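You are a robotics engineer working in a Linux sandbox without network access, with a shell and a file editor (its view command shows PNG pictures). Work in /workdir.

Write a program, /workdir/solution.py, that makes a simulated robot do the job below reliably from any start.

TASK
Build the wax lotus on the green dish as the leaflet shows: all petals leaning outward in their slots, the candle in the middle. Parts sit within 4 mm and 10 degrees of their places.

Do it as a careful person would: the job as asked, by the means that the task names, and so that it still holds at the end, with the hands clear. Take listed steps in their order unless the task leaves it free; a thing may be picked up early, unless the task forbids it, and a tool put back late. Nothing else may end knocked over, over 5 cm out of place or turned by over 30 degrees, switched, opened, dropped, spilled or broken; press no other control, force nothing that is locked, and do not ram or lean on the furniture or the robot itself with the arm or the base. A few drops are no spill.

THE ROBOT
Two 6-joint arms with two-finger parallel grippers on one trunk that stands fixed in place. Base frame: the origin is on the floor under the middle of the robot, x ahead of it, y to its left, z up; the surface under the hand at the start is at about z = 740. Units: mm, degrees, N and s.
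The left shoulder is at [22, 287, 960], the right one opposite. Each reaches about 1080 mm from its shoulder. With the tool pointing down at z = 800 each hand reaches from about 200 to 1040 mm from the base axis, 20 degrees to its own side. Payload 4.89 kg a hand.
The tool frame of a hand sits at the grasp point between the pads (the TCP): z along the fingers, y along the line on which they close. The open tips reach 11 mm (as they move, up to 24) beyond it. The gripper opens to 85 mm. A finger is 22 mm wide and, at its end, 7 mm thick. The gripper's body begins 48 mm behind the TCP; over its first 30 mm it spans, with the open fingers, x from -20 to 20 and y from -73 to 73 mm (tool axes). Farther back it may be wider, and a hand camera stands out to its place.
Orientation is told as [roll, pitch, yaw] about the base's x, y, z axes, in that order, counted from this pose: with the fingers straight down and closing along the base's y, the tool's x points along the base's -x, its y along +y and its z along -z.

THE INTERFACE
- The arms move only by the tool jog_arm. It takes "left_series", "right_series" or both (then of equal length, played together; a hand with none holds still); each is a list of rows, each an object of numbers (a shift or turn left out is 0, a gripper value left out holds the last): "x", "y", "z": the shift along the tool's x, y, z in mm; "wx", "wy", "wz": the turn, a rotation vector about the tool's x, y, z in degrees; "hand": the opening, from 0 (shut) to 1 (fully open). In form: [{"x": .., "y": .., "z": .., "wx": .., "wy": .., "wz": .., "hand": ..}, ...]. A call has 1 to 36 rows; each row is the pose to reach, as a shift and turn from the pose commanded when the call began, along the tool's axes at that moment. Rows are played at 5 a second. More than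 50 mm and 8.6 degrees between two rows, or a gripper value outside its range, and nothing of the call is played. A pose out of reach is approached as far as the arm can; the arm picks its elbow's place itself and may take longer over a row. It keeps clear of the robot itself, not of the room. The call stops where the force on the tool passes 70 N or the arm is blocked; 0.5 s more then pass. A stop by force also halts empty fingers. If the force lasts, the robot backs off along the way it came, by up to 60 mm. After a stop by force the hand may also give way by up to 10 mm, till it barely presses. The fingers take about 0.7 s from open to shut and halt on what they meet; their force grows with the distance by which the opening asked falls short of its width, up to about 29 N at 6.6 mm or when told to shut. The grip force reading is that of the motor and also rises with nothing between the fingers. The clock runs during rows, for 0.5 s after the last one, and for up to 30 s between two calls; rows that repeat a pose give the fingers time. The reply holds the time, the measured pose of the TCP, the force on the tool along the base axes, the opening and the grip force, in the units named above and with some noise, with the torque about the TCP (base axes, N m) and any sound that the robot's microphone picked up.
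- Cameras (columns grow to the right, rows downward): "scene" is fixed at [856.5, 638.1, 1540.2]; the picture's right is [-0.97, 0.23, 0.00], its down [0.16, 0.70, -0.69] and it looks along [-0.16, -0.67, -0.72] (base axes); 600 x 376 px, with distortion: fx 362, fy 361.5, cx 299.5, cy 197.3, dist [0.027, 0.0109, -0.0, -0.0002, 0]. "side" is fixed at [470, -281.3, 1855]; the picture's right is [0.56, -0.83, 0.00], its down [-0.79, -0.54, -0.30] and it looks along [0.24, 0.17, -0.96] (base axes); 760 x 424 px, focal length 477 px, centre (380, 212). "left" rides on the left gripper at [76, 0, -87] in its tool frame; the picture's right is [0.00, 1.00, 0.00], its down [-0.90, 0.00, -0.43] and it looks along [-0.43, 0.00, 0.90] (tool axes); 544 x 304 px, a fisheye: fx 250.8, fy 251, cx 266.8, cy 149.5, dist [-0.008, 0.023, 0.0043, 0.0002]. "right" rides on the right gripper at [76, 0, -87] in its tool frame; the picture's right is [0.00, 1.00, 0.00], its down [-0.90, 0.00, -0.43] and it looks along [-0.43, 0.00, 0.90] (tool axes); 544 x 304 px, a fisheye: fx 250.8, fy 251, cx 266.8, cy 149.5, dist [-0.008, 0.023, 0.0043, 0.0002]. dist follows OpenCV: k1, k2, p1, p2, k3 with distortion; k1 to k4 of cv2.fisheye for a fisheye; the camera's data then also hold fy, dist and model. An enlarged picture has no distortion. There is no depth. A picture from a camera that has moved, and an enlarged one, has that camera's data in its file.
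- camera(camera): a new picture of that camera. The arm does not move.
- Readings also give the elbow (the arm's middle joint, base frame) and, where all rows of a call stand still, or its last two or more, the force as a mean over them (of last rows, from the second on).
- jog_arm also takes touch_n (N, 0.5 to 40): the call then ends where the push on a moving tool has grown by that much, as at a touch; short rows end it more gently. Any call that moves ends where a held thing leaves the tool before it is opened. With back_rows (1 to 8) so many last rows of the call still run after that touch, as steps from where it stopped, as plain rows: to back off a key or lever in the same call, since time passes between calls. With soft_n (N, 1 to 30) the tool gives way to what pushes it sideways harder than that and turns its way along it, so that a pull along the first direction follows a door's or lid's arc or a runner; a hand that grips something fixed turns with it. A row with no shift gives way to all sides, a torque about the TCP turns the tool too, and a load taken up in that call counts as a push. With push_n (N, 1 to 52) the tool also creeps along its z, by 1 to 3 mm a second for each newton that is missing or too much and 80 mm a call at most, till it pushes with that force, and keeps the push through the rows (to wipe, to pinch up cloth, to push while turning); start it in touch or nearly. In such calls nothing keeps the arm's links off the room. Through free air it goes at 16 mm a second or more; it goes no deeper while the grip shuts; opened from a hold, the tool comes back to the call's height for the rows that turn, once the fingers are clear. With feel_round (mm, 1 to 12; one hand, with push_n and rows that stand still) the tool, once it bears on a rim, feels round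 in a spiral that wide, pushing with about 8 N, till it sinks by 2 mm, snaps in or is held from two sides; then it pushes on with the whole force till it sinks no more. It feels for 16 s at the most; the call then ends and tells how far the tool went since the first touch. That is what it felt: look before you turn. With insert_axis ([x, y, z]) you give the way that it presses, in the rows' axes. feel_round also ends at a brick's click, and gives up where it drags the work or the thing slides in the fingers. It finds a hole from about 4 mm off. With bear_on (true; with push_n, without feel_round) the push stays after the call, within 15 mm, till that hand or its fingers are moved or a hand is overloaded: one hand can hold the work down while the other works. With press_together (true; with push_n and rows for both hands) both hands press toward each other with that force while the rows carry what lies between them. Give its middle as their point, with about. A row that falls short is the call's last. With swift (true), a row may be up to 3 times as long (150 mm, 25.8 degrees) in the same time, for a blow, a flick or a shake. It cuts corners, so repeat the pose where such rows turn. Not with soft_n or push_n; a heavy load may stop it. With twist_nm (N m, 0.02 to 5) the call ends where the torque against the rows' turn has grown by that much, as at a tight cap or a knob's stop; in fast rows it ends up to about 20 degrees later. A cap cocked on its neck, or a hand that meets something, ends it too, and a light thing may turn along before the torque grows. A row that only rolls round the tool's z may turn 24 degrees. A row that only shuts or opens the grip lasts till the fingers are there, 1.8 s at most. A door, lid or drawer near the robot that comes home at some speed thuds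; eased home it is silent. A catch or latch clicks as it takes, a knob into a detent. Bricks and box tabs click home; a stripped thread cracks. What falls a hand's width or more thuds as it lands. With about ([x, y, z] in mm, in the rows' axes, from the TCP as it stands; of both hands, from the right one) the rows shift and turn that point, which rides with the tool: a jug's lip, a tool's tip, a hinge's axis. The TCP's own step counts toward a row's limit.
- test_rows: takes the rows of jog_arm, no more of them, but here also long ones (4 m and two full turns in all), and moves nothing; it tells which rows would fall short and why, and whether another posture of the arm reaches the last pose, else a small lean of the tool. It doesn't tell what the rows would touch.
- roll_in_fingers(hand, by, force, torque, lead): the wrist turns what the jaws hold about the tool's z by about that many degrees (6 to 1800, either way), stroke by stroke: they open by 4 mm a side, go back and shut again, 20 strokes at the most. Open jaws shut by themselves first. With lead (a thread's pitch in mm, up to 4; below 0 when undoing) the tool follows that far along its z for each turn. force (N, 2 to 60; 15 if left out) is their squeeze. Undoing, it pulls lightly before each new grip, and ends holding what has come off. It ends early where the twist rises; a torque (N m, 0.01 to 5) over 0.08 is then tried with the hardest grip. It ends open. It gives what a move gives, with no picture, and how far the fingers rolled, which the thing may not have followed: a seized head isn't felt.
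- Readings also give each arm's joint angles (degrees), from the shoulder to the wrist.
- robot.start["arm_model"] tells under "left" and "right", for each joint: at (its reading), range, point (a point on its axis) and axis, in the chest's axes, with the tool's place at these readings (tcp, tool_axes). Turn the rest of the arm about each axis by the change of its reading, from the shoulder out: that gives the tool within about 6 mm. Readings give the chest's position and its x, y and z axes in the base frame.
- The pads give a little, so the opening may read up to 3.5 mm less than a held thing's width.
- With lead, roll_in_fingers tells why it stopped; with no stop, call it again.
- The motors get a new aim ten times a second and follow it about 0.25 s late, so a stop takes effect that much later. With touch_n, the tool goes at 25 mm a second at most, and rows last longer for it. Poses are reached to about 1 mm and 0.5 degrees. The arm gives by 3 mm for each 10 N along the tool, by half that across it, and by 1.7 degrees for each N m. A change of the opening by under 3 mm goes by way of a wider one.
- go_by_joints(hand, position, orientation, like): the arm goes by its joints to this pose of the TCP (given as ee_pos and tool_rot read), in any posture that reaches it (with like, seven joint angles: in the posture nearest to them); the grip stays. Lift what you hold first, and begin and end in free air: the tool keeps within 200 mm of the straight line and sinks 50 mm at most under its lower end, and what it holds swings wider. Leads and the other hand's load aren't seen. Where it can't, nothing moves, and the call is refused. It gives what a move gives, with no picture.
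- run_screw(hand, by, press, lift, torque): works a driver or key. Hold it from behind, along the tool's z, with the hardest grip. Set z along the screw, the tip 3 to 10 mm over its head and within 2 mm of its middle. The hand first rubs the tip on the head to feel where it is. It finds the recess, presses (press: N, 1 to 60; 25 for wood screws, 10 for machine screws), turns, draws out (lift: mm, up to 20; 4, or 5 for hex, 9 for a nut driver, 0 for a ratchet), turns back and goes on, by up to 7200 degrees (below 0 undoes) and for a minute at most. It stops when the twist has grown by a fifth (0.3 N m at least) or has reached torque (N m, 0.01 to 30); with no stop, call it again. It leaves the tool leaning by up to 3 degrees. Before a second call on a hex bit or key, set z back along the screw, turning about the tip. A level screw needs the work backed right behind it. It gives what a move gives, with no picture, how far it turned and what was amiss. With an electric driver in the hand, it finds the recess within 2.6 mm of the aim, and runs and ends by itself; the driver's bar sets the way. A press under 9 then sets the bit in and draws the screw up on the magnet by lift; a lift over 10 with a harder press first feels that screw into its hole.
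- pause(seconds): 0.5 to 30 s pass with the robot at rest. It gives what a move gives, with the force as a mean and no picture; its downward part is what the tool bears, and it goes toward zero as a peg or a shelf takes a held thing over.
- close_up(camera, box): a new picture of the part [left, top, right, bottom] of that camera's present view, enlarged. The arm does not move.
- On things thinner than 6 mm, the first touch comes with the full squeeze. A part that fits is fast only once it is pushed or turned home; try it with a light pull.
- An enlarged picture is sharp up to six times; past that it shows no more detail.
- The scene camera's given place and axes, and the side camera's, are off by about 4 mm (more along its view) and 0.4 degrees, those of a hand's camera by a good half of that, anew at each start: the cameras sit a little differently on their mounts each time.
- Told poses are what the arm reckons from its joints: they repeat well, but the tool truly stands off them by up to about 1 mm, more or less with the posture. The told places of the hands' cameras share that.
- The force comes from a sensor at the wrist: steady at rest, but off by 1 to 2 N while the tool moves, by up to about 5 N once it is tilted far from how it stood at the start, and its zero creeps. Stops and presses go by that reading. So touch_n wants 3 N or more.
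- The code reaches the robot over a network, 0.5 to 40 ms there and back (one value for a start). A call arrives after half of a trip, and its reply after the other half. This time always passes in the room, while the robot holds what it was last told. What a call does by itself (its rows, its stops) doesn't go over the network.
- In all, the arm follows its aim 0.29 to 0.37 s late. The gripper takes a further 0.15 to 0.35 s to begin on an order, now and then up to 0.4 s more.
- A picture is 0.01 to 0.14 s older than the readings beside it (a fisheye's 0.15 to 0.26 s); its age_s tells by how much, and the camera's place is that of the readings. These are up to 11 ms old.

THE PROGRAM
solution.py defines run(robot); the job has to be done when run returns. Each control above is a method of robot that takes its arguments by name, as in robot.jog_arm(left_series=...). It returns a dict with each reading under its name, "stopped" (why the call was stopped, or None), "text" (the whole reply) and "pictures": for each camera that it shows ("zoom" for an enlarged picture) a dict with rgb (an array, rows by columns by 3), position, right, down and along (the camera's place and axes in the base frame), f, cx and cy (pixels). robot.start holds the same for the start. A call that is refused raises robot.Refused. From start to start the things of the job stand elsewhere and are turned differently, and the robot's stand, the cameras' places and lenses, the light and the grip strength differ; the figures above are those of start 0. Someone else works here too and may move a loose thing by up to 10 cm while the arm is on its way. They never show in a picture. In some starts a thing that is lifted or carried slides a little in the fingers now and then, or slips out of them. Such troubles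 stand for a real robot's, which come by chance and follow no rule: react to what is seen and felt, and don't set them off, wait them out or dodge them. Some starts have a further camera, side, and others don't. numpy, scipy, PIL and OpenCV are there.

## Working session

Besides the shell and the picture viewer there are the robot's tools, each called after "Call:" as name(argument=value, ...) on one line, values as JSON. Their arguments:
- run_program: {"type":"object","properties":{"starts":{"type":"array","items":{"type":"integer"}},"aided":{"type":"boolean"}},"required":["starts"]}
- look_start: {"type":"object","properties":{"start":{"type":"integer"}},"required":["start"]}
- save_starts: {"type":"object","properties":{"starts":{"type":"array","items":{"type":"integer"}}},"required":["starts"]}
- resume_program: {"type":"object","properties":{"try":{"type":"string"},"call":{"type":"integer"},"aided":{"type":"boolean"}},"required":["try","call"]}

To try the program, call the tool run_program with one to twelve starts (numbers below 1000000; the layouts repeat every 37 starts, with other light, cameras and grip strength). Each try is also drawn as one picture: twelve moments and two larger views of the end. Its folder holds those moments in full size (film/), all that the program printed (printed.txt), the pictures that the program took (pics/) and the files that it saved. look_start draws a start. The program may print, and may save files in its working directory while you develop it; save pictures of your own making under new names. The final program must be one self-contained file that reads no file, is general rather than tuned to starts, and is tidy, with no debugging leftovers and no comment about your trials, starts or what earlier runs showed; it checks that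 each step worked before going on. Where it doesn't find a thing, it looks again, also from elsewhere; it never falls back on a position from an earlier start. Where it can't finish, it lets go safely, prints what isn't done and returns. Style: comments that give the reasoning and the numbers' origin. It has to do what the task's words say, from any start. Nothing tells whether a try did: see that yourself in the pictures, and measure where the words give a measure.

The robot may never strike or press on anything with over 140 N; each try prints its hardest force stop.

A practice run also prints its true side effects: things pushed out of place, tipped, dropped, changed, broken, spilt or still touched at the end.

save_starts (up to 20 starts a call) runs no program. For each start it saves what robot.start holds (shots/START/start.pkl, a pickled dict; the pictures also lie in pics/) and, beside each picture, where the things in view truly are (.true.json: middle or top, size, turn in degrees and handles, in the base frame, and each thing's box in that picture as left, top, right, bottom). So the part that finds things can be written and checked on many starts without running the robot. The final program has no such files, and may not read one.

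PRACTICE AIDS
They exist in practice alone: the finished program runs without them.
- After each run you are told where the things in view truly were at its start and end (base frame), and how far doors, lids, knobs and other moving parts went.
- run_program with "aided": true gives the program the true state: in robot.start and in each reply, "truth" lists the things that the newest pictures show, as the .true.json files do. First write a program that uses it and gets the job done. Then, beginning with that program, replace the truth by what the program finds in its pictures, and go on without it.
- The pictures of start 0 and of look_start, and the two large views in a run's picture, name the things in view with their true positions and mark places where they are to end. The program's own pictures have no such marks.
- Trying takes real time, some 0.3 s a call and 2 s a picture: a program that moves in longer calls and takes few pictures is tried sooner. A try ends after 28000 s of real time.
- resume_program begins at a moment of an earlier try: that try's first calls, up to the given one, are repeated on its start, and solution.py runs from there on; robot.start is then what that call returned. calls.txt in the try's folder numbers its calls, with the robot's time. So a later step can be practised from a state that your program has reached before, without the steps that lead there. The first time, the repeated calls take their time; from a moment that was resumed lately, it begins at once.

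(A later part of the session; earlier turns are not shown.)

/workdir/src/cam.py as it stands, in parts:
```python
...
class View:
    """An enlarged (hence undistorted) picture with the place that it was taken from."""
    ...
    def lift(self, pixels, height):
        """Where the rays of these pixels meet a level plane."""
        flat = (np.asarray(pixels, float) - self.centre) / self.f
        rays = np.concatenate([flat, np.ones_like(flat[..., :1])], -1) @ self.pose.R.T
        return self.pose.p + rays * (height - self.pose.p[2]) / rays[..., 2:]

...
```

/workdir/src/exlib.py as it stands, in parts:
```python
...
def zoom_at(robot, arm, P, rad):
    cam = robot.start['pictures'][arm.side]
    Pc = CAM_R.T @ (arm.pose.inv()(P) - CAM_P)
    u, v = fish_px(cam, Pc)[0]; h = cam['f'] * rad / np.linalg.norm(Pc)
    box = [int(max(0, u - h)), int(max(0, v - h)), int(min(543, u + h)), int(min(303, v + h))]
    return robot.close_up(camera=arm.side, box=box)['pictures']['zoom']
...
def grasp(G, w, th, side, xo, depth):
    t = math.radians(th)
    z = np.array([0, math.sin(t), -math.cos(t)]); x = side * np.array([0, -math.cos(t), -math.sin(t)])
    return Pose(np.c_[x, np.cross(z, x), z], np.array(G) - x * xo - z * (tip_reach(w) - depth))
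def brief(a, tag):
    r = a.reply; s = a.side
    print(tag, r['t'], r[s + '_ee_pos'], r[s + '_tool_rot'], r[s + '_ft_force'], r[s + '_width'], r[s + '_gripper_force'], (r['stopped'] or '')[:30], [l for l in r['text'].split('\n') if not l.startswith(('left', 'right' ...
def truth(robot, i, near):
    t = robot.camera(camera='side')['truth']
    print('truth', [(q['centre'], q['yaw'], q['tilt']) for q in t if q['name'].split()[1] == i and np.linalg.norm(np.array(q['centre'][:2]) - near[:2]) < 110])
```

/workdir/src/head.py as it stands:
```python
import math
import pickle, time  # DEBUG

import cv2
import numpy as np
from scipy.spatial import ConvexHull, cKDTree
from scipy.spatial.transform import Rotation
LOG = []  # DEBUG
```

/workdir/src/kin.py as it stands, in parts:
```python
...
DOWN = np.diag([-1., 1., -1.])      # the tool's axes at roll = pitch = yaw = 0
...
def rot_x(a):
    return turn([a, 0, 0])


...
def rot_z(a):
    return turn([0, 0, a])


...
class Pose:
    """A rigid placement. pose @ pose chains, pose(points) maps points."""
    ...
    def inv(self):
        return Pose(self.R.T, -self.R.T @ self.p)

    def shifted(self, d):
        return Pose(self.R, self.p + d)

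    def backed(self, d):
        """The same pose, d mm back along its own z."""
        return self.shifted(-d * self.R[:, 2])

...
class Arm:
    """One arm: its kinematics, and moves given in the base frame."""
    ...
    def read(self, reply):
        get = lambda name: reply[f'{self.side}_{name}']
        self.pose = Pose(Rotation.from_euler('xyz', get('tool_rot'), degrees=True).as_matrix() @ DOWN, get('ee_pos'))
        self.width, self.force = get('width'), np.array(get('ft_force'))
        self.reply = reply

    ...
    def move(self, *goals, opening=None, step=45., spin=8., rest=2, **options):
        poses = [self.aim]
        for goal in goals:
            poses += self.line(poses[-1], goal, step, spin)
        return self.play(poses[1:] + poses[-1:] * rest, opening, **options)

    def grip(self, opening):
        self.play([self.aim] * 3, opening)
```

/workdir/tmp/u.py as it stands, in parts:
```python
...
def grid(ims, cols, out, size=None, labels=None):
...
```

```bash
cd /workdir && cat src/cam.py src/dish.py
```

```text
# ---------------------------------------------------------------- pictures
TABLE = 740.
# The hand camera in the tool frame: its axes are the picture's right, its down and the line of view.
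CAMERA = Pose(np.array([[0, 1., 0], [-0.9023, 0, -0.4311], [-0.4311, 0, 0.9023]]).T, [76., 0, -87.])


class View:
    """An enlarged (hence undistorted) picture with the place that it was taken from."""

    def __init__(self, picture, mount=None, tool=None, width=85.):
        self.rgb = cv2.GaussianBlur(picture['rgb'].astype(np.float32), (0, 0), 0.7)
        self.told = Pose(np.c_[picture['right'], picture['down'], picture['along']], picture['position'])
        self.pose = self.told @ (mount or Pose())
        self.f, self.centre = picture['f'], np.array([picture['cx'], picture['cy']])
        self.size = np.array(self.rgb.shape[1::-1])
        self.tool, self.width = tool, width

    def project(self, points):
        local = (points - self.pose.p) @ self.pose.R
        return local[..., :2] / np.maximum(local[..., 2:], 1.) * self.f + self.centre

    def lift(self, pixels, height):
        """Where the rays of these pixels meet a level plane."""
        flat = (np.asarray(pixels, float) - self.centre) / self.f
        rays = np.concatenate([flat, np.ones_like(flat[..., :1])], -1) @ self.pose.R.T
        return self.pose.p + rays * (height - self.pose.p[2]) / rays[..., 2:]

    def scale(self, point):
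        """Pixels per mm at a point."""
        return self.f / max((point - self.pose.p) @ self.pose.R[:, 2], 1.)

    def holds(self, pixels, margin=2):
        return ((pixels >= margin) & (pixels < self.size - 1 - margin)).all(-1)

    def sample(self, pixels, image=None):
        pixels = np.ascontiguousarray(pixels, np.float32)
        return cv2.remap(self.rgb if image is None else image, pixels, None, cv2.INTER_LINEAR,
                         borderMode=cv2.BORDER_REPLICATE)


class Eye:
    """A hand's camera. mount is its true place relative to the told one."""

    def __init__(self, arm):
        self.arm, self.mount = arm, Pose()
        self.lens = arm.robot.start['pictures'][arm.side]

    def zoom(self, box):
        rows, columns = self.lens['rgb'].shape[:2]
        left, top = int(np.clip(box[0], 0, columns - 30)), int(np.clip(box[1], 0, rows - 30))
        box = [left, top, int(np.clip(box[2], left + 25, columns - 1)), int(np.clip(box[3], top + 25, rows - 1))]
        picture = self.arm.robot.close_up(camera=self.arm.side, box=box)['pictures']['zoom']
        LOG.append(('view', self.arm.side, picture, self.arm.pose.R, self.arm.pose.p, self.arm.width))  # DEBUG
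        return View(picture, self.mount, self.arm.pose, self.arm.width)

    def look(self, point, radius):
        """An enlarged picture of a ball around a point."""
        local = (self.arm.pose @ CAMERA).inv()(point)
        off = math.hypot(local[0], local[1]) + 1e-6
        # The fisheye's terms are tiny: the distance from the picture's centre is f times the angle.
        u, v = self.lens['f'] * math.atan2(off, local[2]) * local[:2] / off + [self.lens['cx'], self.lens['cy']]
        half = self.lens['f'] * math.atan2(radius, np.linalg.norm(local))
        return self.zoom([u - half, v - half, u + half, v + half])


def viewpoint(point, yaw, slant, distance, above=8.):
    """The tool pose whose camera sees a point from this far, slant degrees off the vertical.

    The point comes to lie `above` degrees over the picture's centre, clear of the fingers."""
    R = rot_z(yaw) @ rot_y(25.5 - above - slant) @ DOWN
    ray = rot_z(yaw) @ rot_y(-slant) @ -UP
    return Pose(R, point - ray * distance - R @ CAMERA.p)


def greenness(rgb):
    return np.log((rgb[..., 1] + 6) / (rgb[..., 0] + 6))


def find_edges(view, pixels, normals, reach, score):
    """Search along each normal for the best edge. Returns its offset in pixels and its score.

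    score(inside, outside) rates the colours one pixel to either side of each candidate."""
    steps = np.arange(-reach - 1.5, reach + 1.51, 0.5)
    colours = view.sample(pixels[:, None] + normals[:, None] * steps[:, None])
    rating = score(colours[:, :-4], colours[:, 4:])
    peak = (rating[:, 1:-1] >= rating[:, :-2]) & (rating[:, 1:-1] > rating[:, 2:])
    offsets = steps[3:-3]
    best = np.argmax(peak * rating[:, 1:-1] * (1 - 0.4 * (offsets / reach) ** 2), 1)
    rows = np.arange(len(pixels))
    a, b, c = (rating[rows, best + k] for k in range(3))
    fine = np.clip(0.25 * (a - c) / np.minimum(a - 2 * b + c, -1e-6), -0.25, 0.25)
    return offsets[best] + fine, b * peak[rows, best] * view.holds(pixels, reach + 2)


def solve(misses, spread, noise, start=None, rounds=4):
    """Robust least squares: misses(x) is good to `noise`, and x is expected within `spread` of zero."""
    x = np.zeros(len(spread)) if start is None else start
    for k in range(rounds):
        miss = misses(x)
        if k == 0:
            slope = np.stack([(misses(x + step) - miss) / 0.01 for step in 0.01 * np.eye(len(x))], 1)
        weighted = slope.T / (noise ** 2 + miss ** 2)
        x = x - np.linalg.solve(weighted @ slope + np.diag(spread ** -2.), weighted @ miss + x / spread ** 2)
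    return x


# ---------------------------------------------------------------- the dish
# Measured in close pictures. Per ring of slots: radius, height of the rims, first slot's bearing, count.
RINGS = {'red': (55., 25., 22.5, 8), 'pink': (39., 33., 30., 6), 'white': (24.5, 41., 0., 5)}
SLOT_OUT, SLOT_IN = (9.5, 5.6), (7.5, 3.55)         # half width and half depth of a slot's rim
SOCKET_OUT, SOCKET_IN, SOCKET_TOP = 15.55, 11.2, 47.5
DISH_RADIUS = 80.


def slots_of(kind):
    """Each slot's mouth in the dish's frame, with y pointing outward."""
    radius, height, first, count = RINGS[kind]
    return [Pose(rot_z(first + 360 * k / count - 90)) @ Pose(p=[0, radius, height]) for k in range(count)]


def rim_samples():
    """Points on the edges of all rims, each with the level direction that leads off the rim."""
    points, outward = [], []
    for mouth in (slot for kind in RINGS for slot in slots_of(kind)):
        for (a, b), way in ((SLOT_OUT, 1), (SLOT_IN, -1)):
            for side in (1, -1):
                points += [mouth([t * a, side * b, 0]) for t in (-.7, -.25, .25, .7)]
                points += [mouth([side * a, t * b, 0]) for t in (-.45, .45)]
                outward += [mouth.R[:, 1] * side * way] * 4 + [mouth.R[:, 0] * side * way] * 2
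    for radius, way in ((SOCKET_OUT, 1), (SOCKET_IN, -1)):
        for bearing in range(0, 360, 12):
            points.append(rot_z(bearing) @ [radius, 0, SOCKET_TOP])
            outward.append(rot_z(bearing) @ [way, 0, 0])
    return np.array(points), np.array(outward)


RIM_POINTS, RIM_OUTWARD = rim_samples()


def rim_score(inside, outside):
    """A rim's top is lit, the walls beside it are darker, and all of it is green."""
    green = np.minimum(greenness(inside), greenness(outside)) > 0.03
    return green * np.maximum(np.log((inside[..., 1] + 15) / (outside[..., 1] + 15)), 0)


def rim_edges(view, dish, reach_mm):
    """The rim samples found in a view: their index, where they were found, and the edge's normal."""
    points, outward = dish(RIM_POINTS), RIM_OUTWARD @ dish.R.T
    pixels = view.project(points)
    along = view.project(points + np.cross(outward, UP) * 0.1) - pixels
    normals = along[:, ::-1] * [1, -1] / np.linalg.norm(along, axis=1)[:, None]
    normals *= np.sign(((view.project(points + outward * 0.1) - pixels) * normals).sum(1))[:, None]
    offsets, scores = find_edges(view, pixels, normals, max(2., reach_mm * view.scale(dish.p)), rim_score)
    found = np.nonzero(scores > 0.06)[0]
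    return found, (pixels + normals * offsets[:, None])[found], normals[found]


def search_dish(view, near, reach=30):
    """The dish's pose to about 1 mm, by trying all turns of the slots' pattern on a plan view."""
    half = 70 + reach
    grid = np.stack(np.meshgrid(np.arange(-half, half + 1.), np.arange(-half, half + 1.), [0.]), -1)[:, :, 0]
    shade = np.log(view.rgb[..., 1] + 15)
    detail = np.tanh(6 * (shade - cv2.GaussianBlur(shade, (0, 0), 2 * view.scale(near))))
    detail *= greenness(view.rgb) > 0.03
    heights = np.unique(RIM_POINTS[:, 2])
    plans = [view.sample(view.project(grid + [near[0], near[1], near[2] + h]), detail) for h in heights]
    best = (-np.inf, None)
    for yaw in np.arange(-180, 180, 1.5):
        total = 0
        for height, plan in zip(heights, plans):
            ring = RIM_POINTS[:, 2] == height
            pattern = np.zeros((141, 141), np.float32)
            for step in (-1, 1):                    # 1 mm onto the rim is light, 1 mm off it dark
                at = np.round((RIM_POINTS[ring] + step * RIM_OUTWARD[ring]) @ rot_z(yaw).T + 70).astype(int)
                np.add.at(pattern, (at[:, 1], at[:, 0]), -step)
            total = total + cv2.matchTemplate(plan, pattern, cv2.TM_CCORR)
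        _, score, _, (u, v) = cv2.minMaxLoc(total)
        if score > best[0]:
            best = (score, Pose(rot_z(yaw), near + [u - reach, v - reach, 0]))
    return best[1]


def fit_dish(views, dish, calibrate=False, reaches=(1.8, 1.2, 0.8)):
    """Refine the level dish's pose; with calibrate, the mount of the camera that took the views as well.

    Returns the pose, the mount, and how many rim samples per view agree with them."""
    def unpack(x):
        pose = Pose(rot_z(x[3]) @ dish.R, np.r_[dish.p[:2], TABLE] + x[:3])
        if not calibrate:
            return pose, None
        mount = Pose(turn(x[7:10]), x[4:7])
        for view, slack in zip(views, x[10:].reshape(-1, 3)):
            view.pose = (view.told @ mount).shifted(slack)
        return pose, mount

    def misses(x):
        pose = unpack(x)[0]
        return np.concatenate([((view.project(pose(RIM_POINTS[found])) - pixels) * normals).sum(1) / view.scale(pose.p)
                               for view, (found, pixels, normals) in zip(views, edges)])

    # A mount is off by some 2 mm and 0.25 degrees, and each posture of the arm by some 0.4 mm.
    spread = np.array([30, 30, 0.7, 20] + ([2.2] * 3 + [0.25] * 3 + [0.4] * 3 * len(views) if calibrate else []))
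    x = 0 * spread
    for reach in reaches:
        edges = [rim_edges(view, unpack(x)[0], reach) for view in views]
        x = solve(misses, spread, reach / 2.5, x)
    return *unpack(x), (np.abs(misses(x)) < 0.3).sum() / len(views)


def green_spot(view):
    """The middle of the largest green patch at the dish's height, or None."""
    mask = cv2.morphologyEx((greenness(view.rgb) > 0.15).astype(np.uint8) * (view.rgb[..., 1] > 25) *
                            (view.rgb[..., 1] > view.rgb[..., 2] * 1.1), cv2.MORPH_OPEN, np.ones((2, 2)))
    count, labels = cv2.connectedComponents(mask)
    best = (2500., None)                            # the dish covers 20000 square mm, its prints 3000 at most
    for k in range(1, count):
        pixels = np.argwhere(labels == k)[:, ::-1]
        if len(pixels) > 40:
            points = view.lift(pixels, TABLE + 20)
            middle = points.mean(0)
            area = len(pixels) / view.scale(middle) ** 2
            if area > best[0] and 350 < middle[0] < 950 and abs(middle[1]) < 400:
                outline = cv2.convexHull(points[:, :2].astype(np.float32))
                best = (area, np.array([*cv2.minEnclosingCircle(outline)[0], TABLE]))
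    return best[1]
```

```bash
cd /workdir && cat src/exlib.py src/ex4.py src/ex5.py; cat tmp/u.py
```

```text
CAM_P = np.array([76., 0, -87])
CAM_R = np.array([[0, 1., 0], [-0.9023, 0, -0.4312], [-0.4312, 0, 0.9023]]).T
def fish_px(cam, Pc):
    Pc = np.atleast_2d(Pc)
    r = np.hypot(Pc[:, 0], Pc[:, 1]) + 1e-9
    th = np.arctan2(r, Pc[:, 2]); k = cam['dist']
    td = th * (1 + k[0] * th**2 + k[1] * th**4 + k[2] * th**6 + k[3] * th**8)
    return np.c_[cam['cx'] + cam['f'] * td * Pc[:, 0] / r, cam['cy'] + cam['fy'] * td * Pc[:, 1] / r]
def zoom_at(robot, arm, P, rad):
    cam = robot.start['pictures'][arm.side]
    Pc = CAM_R.T @ (arm.pose.inv()(P) - CAM_P)
    u, v = fish_px(cam, Pc)[0]; h = cam['f'] * rad / np.linalg.norm(Pc)
    box = [int(max(0, u - h)), int(max(0, v - h)), int(min(543, u + h)), int(min(303, v + h))]
    return robot.close_up(camera=arm.side, box=box)['pictures']['zoom']
def view_pose(P, yaw, pitch, dist, off=0.):
    R = rot_z(yaw) @ rot_y(pitch) @ DOWN
    d = R @ CAM_R @ np.array([0, -math.sin(math.radians(off)), math.cos(math.radians(off))])
    return Pose(R, np.array(P) - d * dist - R @ CAM_P)
def grasp(G, w, th, side, xo, depth):
    t = math.radians(th)
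    z = np.array([0, math.sin(t), -math.cos(t)]); x = side * np.array([0, -math.cos(t), -math.sin(t)])
    return Pose(np.c_[x, np.cross(z, x), z], np.array(G) - x * xo - z * (tip_reach(w) - depth))
def brief(a, tag):
    r = a.reply; s = a.side
    print(tag, r['t'], r[s + '_ee_pos'], r[s + '_tool_rot'], r[s + '_ft_force'], r[s + '_width'], r[s + '_gripper_force'], (r['stopped'] or '')[:30], [l for l in r['text'].split('\n') if not l.startswith(('left', 'right', 't:', 'chest', 'stopped'))], round(time.time() % 1000))
def truth(robot, i, near):
    t = robot.camera(camera='side')['truth']
    print('truth', [(q['centre'], q['yaw'], q['tilt']) for q in t if q['name'].split()[1] == i and np.linalg.norm(np.array(q['centre'][:2]) - near[:2]) < 110])
def run(robot):
    L, Rr = Arm(robot, 'left'), Arm(robot, 'right')
    out = {}
    dish = np.array([749.03, -95.4, 0])
    for A, B, kind, P, G, w, th, az, rad, top, s in [
        (Rr, L, 'pink', Pose(rot_z(98.29) @ rot_x(-61.8), [587.29, -311.81, 741.24]), [0, 12.6, 49], 44, 27, 210.5, 39, 771.2, 1),
        (L, Rr, 'red', Pose(rot_z(68.35) @ rot_x(-42.4), [629.47, 4.2, 741.6]), [0, 24.5, 46], 50, 20, 113, 55, 763.2, -1)]:
        g = grasp(G, w, th, s, 0, 4); T = P @ g
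        A.move(Pose(A.aim.R, [T.p[0], T.p[1], 920]), T.backed(25).shifted([0, 0, 60]), T.backed(25), opening=w + 16); brief(A, 'pre')
        A.move(T, step=4, touch_n=4, rest=0); brief(A, 'down')
        A.grip(0); brief(A, 'shut')
        A.move(T.shifted([0, 0, 80]), step=20); brief(A, 'up')
        out[kind, 'in'] = (zoom_at(robot, A, (A.pose @ g.inv())([0, 15, 35]), 55), A.pose.p, A.pose.R)
        C = np.array([560, -60, 920.])
        B.move(Pose(B.aim.R, [560, -B.sign * 300, 1000]))
        B.move(view_pose(C, B.sign * 90, -60, 210)); brief(B, 'cam')
        for k, (yaw, tilt) in enumerate([(90, 10), (90, 60), (45, 20), (0, 10), (135, 30)]):
            Q = Pose(rot_z(yaw * s + (0 if A is Rr else 0) + (180 if A is Rr else 180)) @ rot_x(-tilt)); Q.p = C - Q.R @ G
            if A.joints(Q @ g) is None: print('skip', k); continue
            A.move(Q @ g, rest=3)
            out[kind, 'show', k] = (zoom_at(robot, B, C, 65), Q.p, Q.R); brief(A, 'show')
        B.move(Pose(B.aim.R, [560, -B.sign * 300, 1000]), Pose(DOWN, [450, -B.sign * 400, 1000]))
        S = Pose(rot_z(az - 90), dish + rot_z(az) @ [rad, 0, top])
        A.move((S @ g).shifted([0, 0, 80]), (S @ g).shifted([0, 0, 4]), rest=3)
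        out[kind, 'above'] = (zoom_at(robot, A, S([0, 5, 20]), 65), A.pose.p, A.pose.R); brief(A, 'above')
        A.move(A.aim.shifted([0, 0, -22]), step=2, touch_n=5, rest=0); brief(A, 'ins')
        out[kind, 'inserted'] = (zoom_at(robot, A, S([0, 5, 20]), 65), A.pose.p, A.pose.R); truth(robot, kind, dish)
        A.move(A.aim.shifted([0, 0, -10]), step=1, touch_n=15, rest=0); brief(A, 'ins2'); truth(robot, kind, dish)
        A.grip(w + 8); brief(A, 'open')
        out[kind, 'open'] = (zoom_at(robot, A, S([0, 5, 20]), 65), A.pose.p, A.pose.R)
        A.move(A.aim.backed(50), A.aim.shifted([0, 0, 150]), step=25); truth(robot, kind, dish)
        A.move(Pose(DOWN, [450, -A.sign * 400, 1000]))
    pickle.dump(out, open('ex.pkl', 'wb'))
def run(robot):
    t0 = time.time()
    arms = [Arm(robot, 'left'), Arm(robot, 'right')]
    eyes = [Eye(a) for a in arms]
    park = lambda a: Pose(DOWN, [430, -a.sign * 330, 1050])
    def reach(a, P, yaw, slant, dist, above=8):
        for s in range(slant, 60, 4):
            T = viewpoint(P, yaw, s, dist, above)
            if a.joints(T) is not None: return T
    for a in arms: a.move(park(a))
    near = None
    for a, e in zip(arms[::-1], eyes[::-1]):
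        if near is None:
            a.move(viewpoint(np.array([680, -50, TABLE]), 0, 5, 450, 13))
            v = e.zoom([120, 0, 420, 180]); near = green_spot(v)
        views = []
        for yaw, slant, dist in [(0, 5, 230), (0, 40, 240), (75, 30, 220), (-75, 30, 220)]:
            T = reach(a, near + [0, 0, 30], yaw + 25 * a.sign, slant, dist)
            a.move(T, rest=3)
            views.append(e.look(near + [0, 0, 30], 85))
        for iy, y in enumerate((130, 360)):
            rows = [(-200, 0), (30, 5), (270, 22)]
            for x, slant in rows[::1 - 2 * iy]:
                P = near + [x, -a.sign * y, 0]
                T = reach(a, P, 20 * a.sign * (1 - iy), slant, 400 / math.cos(math.radians(slant)), 5)
                a.move(T, rest=2)
                e.zoom([122, 0, 412, 280])
        a.move(park(a))
    pickle.dump(LOG, open('log.pkl', 'wb')); print(time.time() - t0)
import numpy as np, cv2, pickle
def grid(ims, cols, out, size=None, labels=None):
    if size: ims=[cv2.resize(i,(size,int(size*i.shape[0]/i.shape[1])),interpolation=cv2.INTER_AREA if i.shape[1]>size else cv2.INTER_CUBIC) for i in ims]
    h=max(i.shape[0] for i in ims); w=max(i.shape[1] for i in ims)
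    M=np.zeros((h*((len(ims)+cols-1)//cols),w*cols,3),np.uint8)
    for k,i in enumerate(ims):
        y,x=(k//cols)*h,(k%cols)*w
        if i.ndim==2: i=np.dstack([i]*3)
        M[y:y+i.shape[0],x:x+i.shape[1]]=i
        if labels: cv2.putText(M,str(labels[k]),(x+3,y+14),0,0.45,(0,0,255),1)
    cv2.imwrite(out,M[...,::-1])
```

View /workdir/start0/pics/000_side.png

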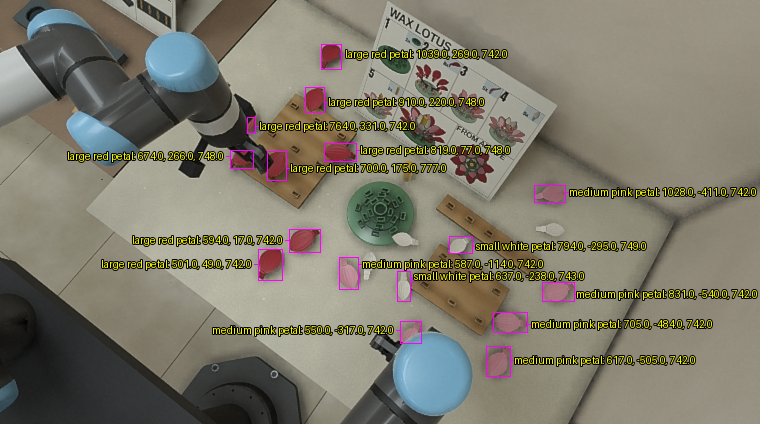

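```bash
cd /workdir && cat tmp/petfit.py; ls runs/008_start12/pics runs/008_start0/pics; cat shots/0/pics/000_side.true.json | head -c 1500
```

```text
import sys; sys.path[:0]=['tmp','src']
from u import *; from base import *
from scipy.optimize import least_squares
from scipy.ndimage import map_coordinates, gaussian_filter
from scipy.interpolate import CubicSpline
from scipy.spatial import ConvexHull
def proj(v,P,m):
    R=np.c_[v['right'],v['down'],v['along']]
    Pc=(P-v['position'])@R
    Pc=(Pc-m[:3])@Rot.from_rotvec(m[3:6],degrees=True).as_matrix()
    return Pc[:,:2]/Pc[:,2:]*v['f']+[v['cx'],v['cy']]
NS,NU=25,7
def cbox(a,b,z0,z1,c):
    V=[]
    for sx in(-1,1):
        for sy in(-1,1):
            for z,sz in((z0,-1),(z1,1)):
                V+=[[sx*a,sy*(b-c),z-sz*c],[sx*(a-c),sy*b,z-sz*c],[sx*(a-c),sy*(b-c),z]]
    return np.array(V)
def hullF(V):
    h=ConvexHull(V);F=h.simplices.copy()
    n=np.cross(V[F[:,1]]-V[F[:,0]],V[F[:,2]]-V[F[:,0]]);fl=(n*h.equations[:,:3]).sum(1)<0
    F[fl]=F[fl][:,::-1];return F
BF=hullF(cbox(6,3,0,12,.8))
def topo():
    F=[BF,BF+24];M=2*NU;G=[]
    for i in range(NS-1):
        for j in range(M):
            a,b,c,d=i*M+j,i*M+(j+1)%M,(i+1)*M+(j+1)%M,(i+1)*M+j
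            G+=[[a,c,b],[a,d,c]]
    for j in range(NU-1):
        G+=[[j,j+1,M-2-j],[j,M-2-j,M-1-j]];o=(NS-1)*M;G+=[[o+j,o+M-2-j,o+j+1],[o+j,o+M-1-j,o+M-2-j]]
    F=np.vstack(F+[np.array(G)[:,::-1]+48]);E={}
    for k,f in enumerate(F):
        for a,b in((0,1),(1,2),(2,0)):E.setdefault((min(f[a],f[b]),max(f[a],f[b])),[]).append(k)
    return F,np.array(list(E)),np.array(list(E.values()))
F,E,EF=topo()
names='at bt ht ct ac bc hc cc y0 z0 L al0 al1 al2 t k1 k2 w0 w1 w2 w3 w4 w5 w6 w7'.split()
KN=np.array([0,.15,.3,.5,.7,.85,.94,1])
def mesh(q):
    at,bt,ht,ct,ac,bc,hc,cc,y0,z0,L,a0,a1,a2,t,k1,k2=q[:17]
    s=np.linspace(0,1,NS);al=np.radians(a0+a1*s+a2*s*(1-s));am=(al[1:]+al[:-1])/2
    C=np.c_[np.zeros(NS),y0+np.r_[0,np.cumsum(np.sin(am))]*L/(NS-1),z0+np.r_[0,np.cumsum(np.cos(am))]*L/(NS-1)]
    N=np.c_[np.zeros(NS),-np.cos(al),np.sin(al)];w=CubicSpline(KN,q[17:])(s);u=np.linspace(-1,1,NU)
    cup=k1*w+k2*w*w/q[20]
    S=C[:,None]+(w[:,None]*u)[...,None]*[1,0,0]+(cup[:,None]*u*u)[...,None]*N[:,None]
    B=np.concatenate([S+N[:,None]*t/2,(S-N[:,None]*t/2)[:,::-1]],1).reshape(-1,3)
    return np.vstack([cbox(at,bt,0,ht+2,ct),cbox(ac,bc,ht,ht+hc,cc),B])
def sil(p):
    a,b,c=p[F[:,0]],p[F[:,1]],p[F[:,2]]
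    ar=(b-a)[:,0]*(c-a)[:,1]-(b-a)[:,1]*(c-a)[:,0];fr=ar<0
    e=np.nonzero(fr[EF[:,0]]!=fr[EF[:,1]])[0]
    ln=np.linalg.norm(p[E[e,0]]-p[E[e,1]],axis=1);k=np.round(ln/6).astype(int)
    ee=np.repeat(e,k);t=np.concatenate([(np.arange(n)+.5)/n for n in k if n])
    A,B=p[E[ee,0]],p[E[ee,1]];m=A+(B-A)*t[:,None];n=(B-A)[:,::-1]*[1,-1];n/=np.linalg.norm(n,axis=1)[:,None]
    def inside(q):
        cr=lambda a,b:(b-a)[None,:,0]*(q[:,None,1]-a[None,:,1])-(b-a)[None,:,1]*(q[:,None,0]-a[None,:,0])
        return ((cr(a[fr],b[fr])<=0)&(cr(b[fr],c[fr])<=0)&(cr(c[fr],a[fr])<=0)).any(1)
    i1,i2=inside(m+n*.3),inside(m-n*.3);ok=i1!=i2;n[i1]*=-1
    return E[ee][ok],t[ok],m[ok],n[ok]
def feat(rgb,kind):
    l=np.log(gaussian_filter(rgb.astype(float),(.7,.7,0))+8)
    if kind=='white': return l[...,2]
    f=gaussian_filter(rgb.astype(float),(.7,.7,0))
    return (f[...,0]-1.12*f[...,1]+ (0.5*(f[...,2]-.88*f[...,1])))/100
def fit(kind,V,q0,pose,m0,freem,fix={},its=[25,18,12,8,5,4,3,3,2,2]):
    G=[feat(v['rgb'],kind) for v in V];nq=len(q0)
    x0=np.r_[q0,pose,m0];x=x0.copy()
    def world(x): return mesh(x[:nq])@(rotz(x[nq+3])@roty(x[nq+5])@rotx(-x[nq+4])).T+x[nq:nq+3]
    for it,rng in enumerate(its):
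        W=world(x);obs=[]
        for v,g in zip(V,G):
            e,t,p,n=sil(proj(v,W,x[-6:]));s=np.arange(-rng-1,rng+1.01,.25)
            q=p[:,None]+n[:,None]*s[None,:,None];I=map_coordinates(g,[q[...,1],q[...,0]],order=1)
            gr=-(I[:,8:]-I[:,:-8]);j=gr.argmax(1);w=gr.max(1);ok=(w>.04)&(j>0)&(j<gr.shape[1]-1)
            obs.append((e[ok],t[ok],(p+n*s[4:-4][j][:,None])[ok],n[ok]))
        wq=np.ones(nq)*(30 if it<2 else .3);wq[[15,16]]*=10;wq[[11,12,13]]*=.2
        for k,val in fix.items(): wq[names.index(k)]=100;x0[names.index(k)]=val
        def res(x):
            W=world(x);o=[]
            for v,(e,t,p,n) in zip(V,obs):
                P=W[e[:,0]]*(1-t[:,None])+W[e[:,1]]*t[:,None];o.append(((proj(v,P,x[-6:])-p)*n).sum(1))
            r=np.concatenate(o);sc=max(.7,rng/4);r=np.sign(r)*sc*np.sqrt(np.log1p((r/sc)**2))
            return np.r_[r,(x-x0)[:nq]*wq,(x-x0)[-6:]*freem]
        r=least_squares(res,x,max_nfev=8);x=r.x
    print(kind,len(r.fun),'med',np.median(abs(r.fun)).round(2),'pose',x[nq:nq+6].round(2),'m',x[-6:].round(2))
    print({n:round(float(a),2) for n,a in zip(names,x)});Mv=mesh(x[:nq]);print('size',np.ptp(Mv,axis=0).round(1),'zmin',world(x)[:48,2].min().round(2),world(x)[48:,2].min().round(2))
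    ims=[]
    for v in V:
        im=v['rgb'].copy()
        for p in sil(proj(v,world(x),x[-6:]))[2]: cv2.circle(im,tuple(np.round(p*4).astype(int)),4,(0,255,255),-1,cv2.LINE_AA,2)
        ims.append(im[60:484,60:484])
    return x,ims
if __name__=='__main__':
    d=pickle.load(open('runs/004_start0/ex2.pkl','rb'));A=[]
    mR=np.array([-.15,2.32,-3.4,.23,.1,-.53])
    for kind,c,yaw,tilt,size,L,a0,a1,W in [('red',[594,17,742],68,42,[50,63,55],68,55,10,25),('pink',[550,-317,742],98,62,[44,41,69],60,33,10,22),('white',[637,-238,743],122,80,[32,17,67],48,10,10,16)]:
        V=[d[k][0] for k in d if k[0]==kind]
        q0=np.r_[6.2,2.7,12,.8,7.8,3.7,11,1,0,21,L,a0,a1,0,2.2,.25,0,7,np.array([.58,.83,1,.87,.55,.25,.02])*W]
        o=np.array(c)-rotz(yaw)@rotx(-tilt)@[0,size[1]/2-3.7,size[2]/2]
        x,ims=fit(kind,V,q0,np.r_[o,yaw,tilt,0],mR if kind!='red' else np.zeros(6),np.array([1,1,1,5,5,5.]) if kind=='red' else np.array([30,30,30,100,100,100.]))
        np.save(f'tmp/{kind}x.npy',x);A+=[ims[i] for i in (0,2,3,6)]
    grid(A,4,'tmp/o.png',size=380)
runs/008_start0/pics:
000_left.json
000_left.png
000_right.json
000_right.png
000_scene.json
000_scene.png
000_side.json
000_side.png
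005_zoom.json
005_zoom.png
007_zoom.json
007_zoom.png
009_zoom.json
009_zoom.png
012_zoom.json
012_zoom.png
015_zoom.json
015_zoom.png
017_zoom.json
017_zoom.png
020_zoom.json
020_zoom.png
022_zoom.json
022_zoom.png
024_zoom.json
024_zoom.png
027_zoom.json
027_zoom.png
029_zoom.json
029_zoom.png
033_zoom.json
033_zoom.png
035_zoom.json
035_zoom.png
038_zoom.json
038_zoom.png
041_zoom.json
041_zoom.png
043_zoom.json
043_zoom.png
046_zoom.json
046_zoom.png
048_zoom.json
048_zoom.png
050_zoom.json
050_zoom.png
053_zoom.json
053_zoom.png
055_zoom.json
055_zoom.png

runs/008_start12/pics:
000_left.json
000_left.png
000_right.json
000_right.png
000_scene.json
000_scene.png
000_side.json
000_side.png
005_zoom.json
005_zoom.png
{"time_s": 0.0, "things": [{"name": "large red petal", "centre": [700.0, 175.0, 777.0], "size": [50.0, 63.0, 55.0], "yaw": -90.0, "tilt": 5, "foot_top_z": [747.0, 808.0], "box": [267, 151, 286, 180]}, {"name": "large red petal", "centre": [501.0, 49.0, 742.0], "size": [50.0, 63.0, 55.0], "yaw": -85.0, "tilt": 42, "foot_top_z": [701.0, 784.0], "box": [258, 249, 282, 280]}, {"name": "large red petal", "centre": [594.0, 17.0, 742.0], "size": [50.0, 63.0, 55.0], "yaw": 68.0, "tilt": 42, "foot_top_z": [701.0, 784.0], "box": [289, 229, 320, 252]}, {"name": "large red petal", "centre": [764.0, 331.0, 742.0], "size": [50.0, 63.0, 55.0], "yaw": 116.0, "tilt": 42, "foot_top_z": [701.0, 784.0], "box": [247, 117, 255, 133]}, {"name": "large red petal", "centre": [819.0, 77.0, 748.0], "size": [50.0, 63.0, 55.0], "yaw": 28.0, "tilt": 34, "foot_top_z": [708.0, 789.0], "box": [324, 143, 356, 161]}, {"name": "large red petal", "centre": [1039.0, 269.0, 742.0], "size": [50.0, 63.0, 55.0], "yaw": -84.0, "tilt": 42, "foot_top_z": [701.0, 784.0], "box": [321, 44, 341, 69]}, {"name":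 "large red petal", "centre": [910.0, 220.0, 748.0], "size": [50.0, 63.0, 55.0], "yaw": 107.0, "tilt": 34, "foot_top_z": [708.0, 789.0], "box": [305, 87, 324, 112]}, {"name": "large red petal", "centre": [674.0, 266.0, 748.0], "size": [50.0, 63.0, 55.0], "yaw": -121.0, "tilt": 34, "foot_top_z": [707.0, 789.0], "box": [230, 150, 253, 168]}, {"name": "medium pink petal", "centre": [1028.0, -411.0, 742.0], "size": [44.0, 
```

View /workdir/runs/008_start12/pics/005_zoom.png

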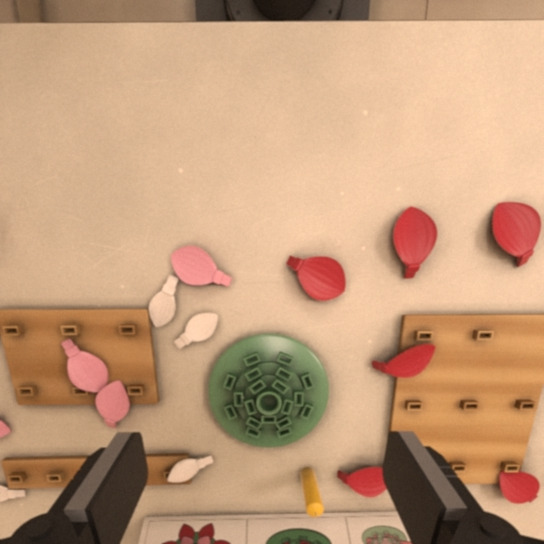

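```bash
cd /workdir && cat > src/ex6.py <<'EOF'
SIZE = {'red': [50, 63, 55], 'pink': [44, 41, 69], 'white': [32, 17, 67]}
def run(robot):
    L, Rr = Arm(robot, 'left'), Arm(robot, 'right')
    out = {}
    dish = np.array([749.03, -95.4, 0])
    for A, B, kind, P, G, w, th, az, rad, top, s in [
        (Rr, L, 'pink', Pose(rot_z(98.29) @ rot_x(-61.8), [587.29, -311.81, 741.24]), [0, 12.6, 49], 44, 27, 210, 39, 773, 1),
        (L, Rr, 'red', Pose(rot_z(68.35) @ rot_x(-42.4), [629.47, 4.2, 741.6]), [0, 24.5, 46], 50, 20, 112.5, 55, 765, -1)]:
        g = grasp(G, w, th, s, 0, 8 if kind == 'red' else 6); T = P @ g
        A.move(Pose(A.aim.R, [T.p[0], T.p[1], 920]), T.backed(25).shifted([0, 0, 60]), T.backed(25), opening=w + 14); brief(A, 'pre')
        A.move(T, step=4, touch_n=4, rest=1); brief(A, 'down')
        A.grip(0); brief(A, 'shut')
        A.move(A.aim.shifted([0, 0, 80]), step=20); brief(A, 'up')
        out[kind, 'in'] = (zoom_at(robot, A, (A.pose @ g.inv())([0, 15, 35]), 55), A.pose.p, A.pose.R)
        S = Pose(rot_z(az - 90), dish + rot_z(az) @ [rad, 0, top])
        A.move((S @ g).shifted([0, 0, 80]), (S @ g).shifted([0, 0, 4]), rest=3)
        A.move((S @ g).shifted([0, 0, 4]), rest=2)
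        out[kind, 'above'] = (zoom_at(robot, A, S([0, 5, 20]), 65), A.pose.p, A.pose.R); brief(A, 'above'); truth(robot, kind, dish)
        print('want', (S@g).p, S([0, SIZE[kind][1] / 2 - 3.5, SIZE[kind][2] / 2 + 4]))
        A.move(A.aim.shifted([0, 0, -26]), step=2, touch_n=5, rest=0); brief(A, 'ins')
        out[kind, 'inserted'] = (zoom_at(robot, A, S([0, 5, 20]), 65), A.pose.p, A.pose.R); truth(robot, kind, dish)
        A.move(A.aim.shifted([0, 0, -10]), step=1, touch_n=12, rest=0); brief(A, 'ins2'); truth(robot, kind, dish)
        A.grip(w + 8); brief(A, 'open')
        out[kind, 'open'] = (zoom_at(robot, A, S([0, 5, 20]), 65), A.pose.p, A.pose.R)
        A.move(A.aim.backed(50), A.aim.shifted([0, 0, 150]), step=25); truth(robot, kind, dish)
        A.move(Pose(DOWN, [450, -A.sign * 400, 1000]))
    pickle.dump(out, open('ex.pkl', 'wb'))
EOF
cat src/head.py src/kin.py src/exlib.py src/ex6.py > solution.py
```

```text
(no output)
```

Call:
run_program(starts=[0], aided=true)

```text
start 0: the program ran to its end; ended at 59 s after 39 calls; force stops 0; side effects: none; picture: runs/009_start0/film.png
truly, at the start (base frame, mm): large red petal middle [700.0, 175.0, 777.0], turned -90.0 degrees; large red petal middle [501.0, 49.0, 742.0], turned -85.0 degrees; large red petal middle [594.0, 17.0, 742.0], turned 68.0 degrees; large red petal middle [764.0, 331.0, 742.0], turned 116.0 degrees; large red petal middle [819.0, 77.0, 748.0], turned 28.0 degrees; large red petal middle [1039.0, 269.0, 742.0], turned -84.0 degrees; large red petal middle [910.0, 220.0, 748.0], turned 107.0 degrees; large red petal middle [674.0, 266.0, 748.0], turned -121.0 degrees; medium pink petal middle [1028.0, -411.0, 742.0], turned -136.0 degrees; medium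 pink petal middle [617.0, -505.0, 742.0], turned 83.0 degrees; medium pink petal middle [831.0, -540.0, 742.0], turned 52.0 degrees; medium pink petal middle [587.0, -114.0, 742.0], turned 144.0 degrees; medium pink petal middle [550.0, -317.0, 742.0], turned 98.0 degrees; medium pink petal middle [705.0, -484.0, 742.0], turned 29.0 degrees; small white petal middle [637.0, -238.0, 743.0], turned 122.0 degrees; small white petal middle [794.0, -295.0, 749.0], turned 69.0 degrees
truly, at the end (base frame, mm): large red petal middle [700.0, 175.0, 777.0], turned -90.0 degrees; large red petal middle [501.0, 49.0, 742.0], turned -85.0 degrees; large red petal middle [717.0, -17.0, 779.0], turned 23.0 degrees; large red petal middle [764.0, 331.0, 742.0], turned 116.0 degrees; large red petal middle [819.0, 77.0, 748.0], turned 28.0 degrees; large red petal middle [1039.0, 269.0, 742.0], turned -84.0 degrees; large red petal middle [910.0, 220.0, 748.0], turned 107.0 degrees; large red petal middle [674.0, 266.0, 748.0], turned -121.0 degrees; medium pink petal middle [1028.0, -411.0, 742.0], turned -136.0 degrees; medium pink petal middle [617.0, -505.0, 742.0], turned 83.0 degrees; medium pink petal middle [831.0, -540.0, 742.0], turned 52.0 degrees; medium pink petal middle [587.0, -114.0, 742.0], turned 144.0 degrees; medium pink petal middle [700.0, -124.0, 795.0], turned 120.0 degrees; medium pink petal middle [705.0, -484.0, 742.0], turned 29.0 degrees; small white petal middle [637.0, -238.0, 743.0], turned 122.0 degrees; small white petal middle [794.0, -295.0, 749.0], turned 69.0 degrees
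pre 7.3 [516.1, -322.2, 786.4] [0.0, 34.8, -171.4] [-0.2, 1.0, -1.3] 58.4 0.0  [] 597
down 9.6 [529.5, -320.3, 766.7] [0.0, 34.8, -171.9] [-0.4, 1.4, -1.4] 58.4 0.2  [] 599
shut 11.8 [529.4, -320.4, 766.8] [0.0, 34.8, -171.9] [-0.1, 1.2, -1.3] 43.5 28.3  [] 601
up 13.7 [529.1, -320.1, 846.5] [0.0, 34.8, -171.9] [-0.4, 1.0, -1.7] 43.5 28.5  [] 604
above 18.4 [710.5, -117.0, 840.2] [0.0, -27.0, -150.1] [1.3, 0.1, 0.7] 43.5 28.7  [] 613
truth [([701.0, -123.0, 809.0], 120.0, 0)]
want [ 710.54813131 -117.61751724  836.06203658] [ 700.53257739 -123.4         811.5       ]
ins 20.9 [711.1, -117.3, 827.1] [0.0, -27.0, -150.1] [1.4, -0.4, 1.6] 43.5 28.5 stopped in row 9 (right hand): [] 617
truth [([701.0, -123.0, 796.0], 120.0, 0)]
ins2 22.8 [711.2, -117.2, 827.1] [0.0, -27.0, -150.1] [1.0, 0.4, 2.8] 43.5 29.0 stopped in row 7 (right hand): [] 622
truth [([701.0, -123.0, 796.0], 120.0, 1)]
open 24.3 [711.0, -118.0, 826.8] [0.0, -27.0, -150.1] [0.8, 0.1, 0.5] 52.4 0.0  [] 625
truth [([700.0, -124.0, 795.0], 120.0, 5)]
pre 35.3 [570.5, 27.3, 794.2] [0.2, -22.3, -21.6] [-1.2, 1.2, 0.6] 64.4 0.1  [] 637
down 37.5 [579.4, 24.1, 770.3] [-0.3, -22.7, -21.5] [-0.9, 1.1, 0.7] 64.4 0.0  [] 639
shut 40.0 [579.3, 24.1, 770.8] [-0.3, -22.7, -21.5] [-0.9, 1.6, 0.3] 49.6 28.2  [] 642
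up 41.8 [579.0, 24.1, 851.3] [-0.3, -22.7, -21.5] [-1.0, 1.4, 0.6] 49.6 29.0  [] 645
above 46.3 [720.0, -26.3, 826.4] [0.0, 20.1, -67.5] [1.2, 0.2, 0.2] 49.6 29.0  [] 654
truth [([718.0, -20.0, 794.0], 20.0, 1)]
want [720.28413402 -26.00134049 823.0433811 ] [717.26727511 -18.7179988  796.5       ]
ins 47.8 [721.2, -25.7, 823.1] [0.1, 20.1, -67.5] [1.1, 1.2, 0.7] 49.6 28.5 stopped in row 4 (left hand):  [] 657
truth [([719.0, -19.0, 791.0], 20.0, 1)]
ins2 50.5 [721.5, -25.7, 814.7] [0.4, 20.1, -67.3] [3.8, 2.2, 1.5] 49.6 28.9  [] 665
truth [([719.0, -19.0, 783.0], 20.0, 2)]
open 52.2 [720.5, -26.5, 813.6] [0.1, 20.0, -67.6] [1.1, 0.5, 0.1] 58.0 0.0  [] 668
truth [([717.0, -17.0, 779.0], 23.0, 5)]
```

```bash
cd /workdir
cat > tmp/lib.py <<'EOF'
import sys; sys.path[:0]=['/workdir/tmp']
from u import *
def load(*names):
    g={}
    exec(''.join(open(f'/workdir/src/{n}.py').read() for n in names),g)
    return g
EOF
cat > tmp/t.py <<'EOF'
from lib import *
globals().update(load('head','kin','cam','dish'))
L=pickle.load(open('runs/008_start0/log.pkl','rb'))
print(np.load('tmp/whitex.npy')[-12:].round(2))
ims=[]
for i,(_,side,pic,R,p,w) in enumerate(L):
    v=View(pic); rgb=v.rgb
    m=((rgb[...,2]<0.42*rgb[...,0])&(rgb[...,1]>0.72*rgb[...,0])&(rgb[...,0]>90)).astype(np.uint8)
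    n,lab,st,c=cv2.connectedComponentsWithStats(m)
    if n>1:
        k=1+st[1:,4].argmax()
        if st[k,4]>150:
            print(i,side,st[k],v.lift(c[k],780).round(0),v.pose.p.round(0))
            x,y=c[k].astype(int); ims.append(pic['rgb'][max(0,y-70):y+70,max(0,x-70):x+70])
grid(ims,6,'tmp/o.png',size=200)
EOF
python tmp/t.py
```

```text
[ 6.6460e+02 -2.1997e+02  7.4082e+02  1.2262e+02  7.9520e+01  4.5000e-01
 -3.0000e-02  2.2000e+00 -3.4000e+00  2.6000e-01  1.4000e-01 -5.3000e-01]
0 right [219 436  18  40 511] [873. -96. 780.] [ 640.  -50. 1187.]
2 right [ 120  418   60  126 5116] [861. -96. 780.] [ 607. -158.  953.]
4 right [ 456  397   62  147 4060] [853. -91. 780.] [675.  -9. 960.]
6 right [344 373  32  43 763] [872. -87. 780.] [ 744. -234. 1139.]
7 right [ 433  173   53   37 1141] [866. -86. 780.] [ 838. -287. 1127.]
11 left [379 519  31  25 470] [847. -88. 780.] [699. -70. 994.]
12 left [ 356  419   55  125 4947] [860. -92. 780.] [607. -24. 954.]
13 left [   2  409   76  118 3921] [864. -95. 780.] [ 676. -175.  960.]
16 left [164 368  32  53 889] [ 876. -103.  780.] [ 692.   70. 1131.]
17 left [  48  180   57   55 1469] [ 868. -106.  780.] [ 790.  122. 1098.]
```

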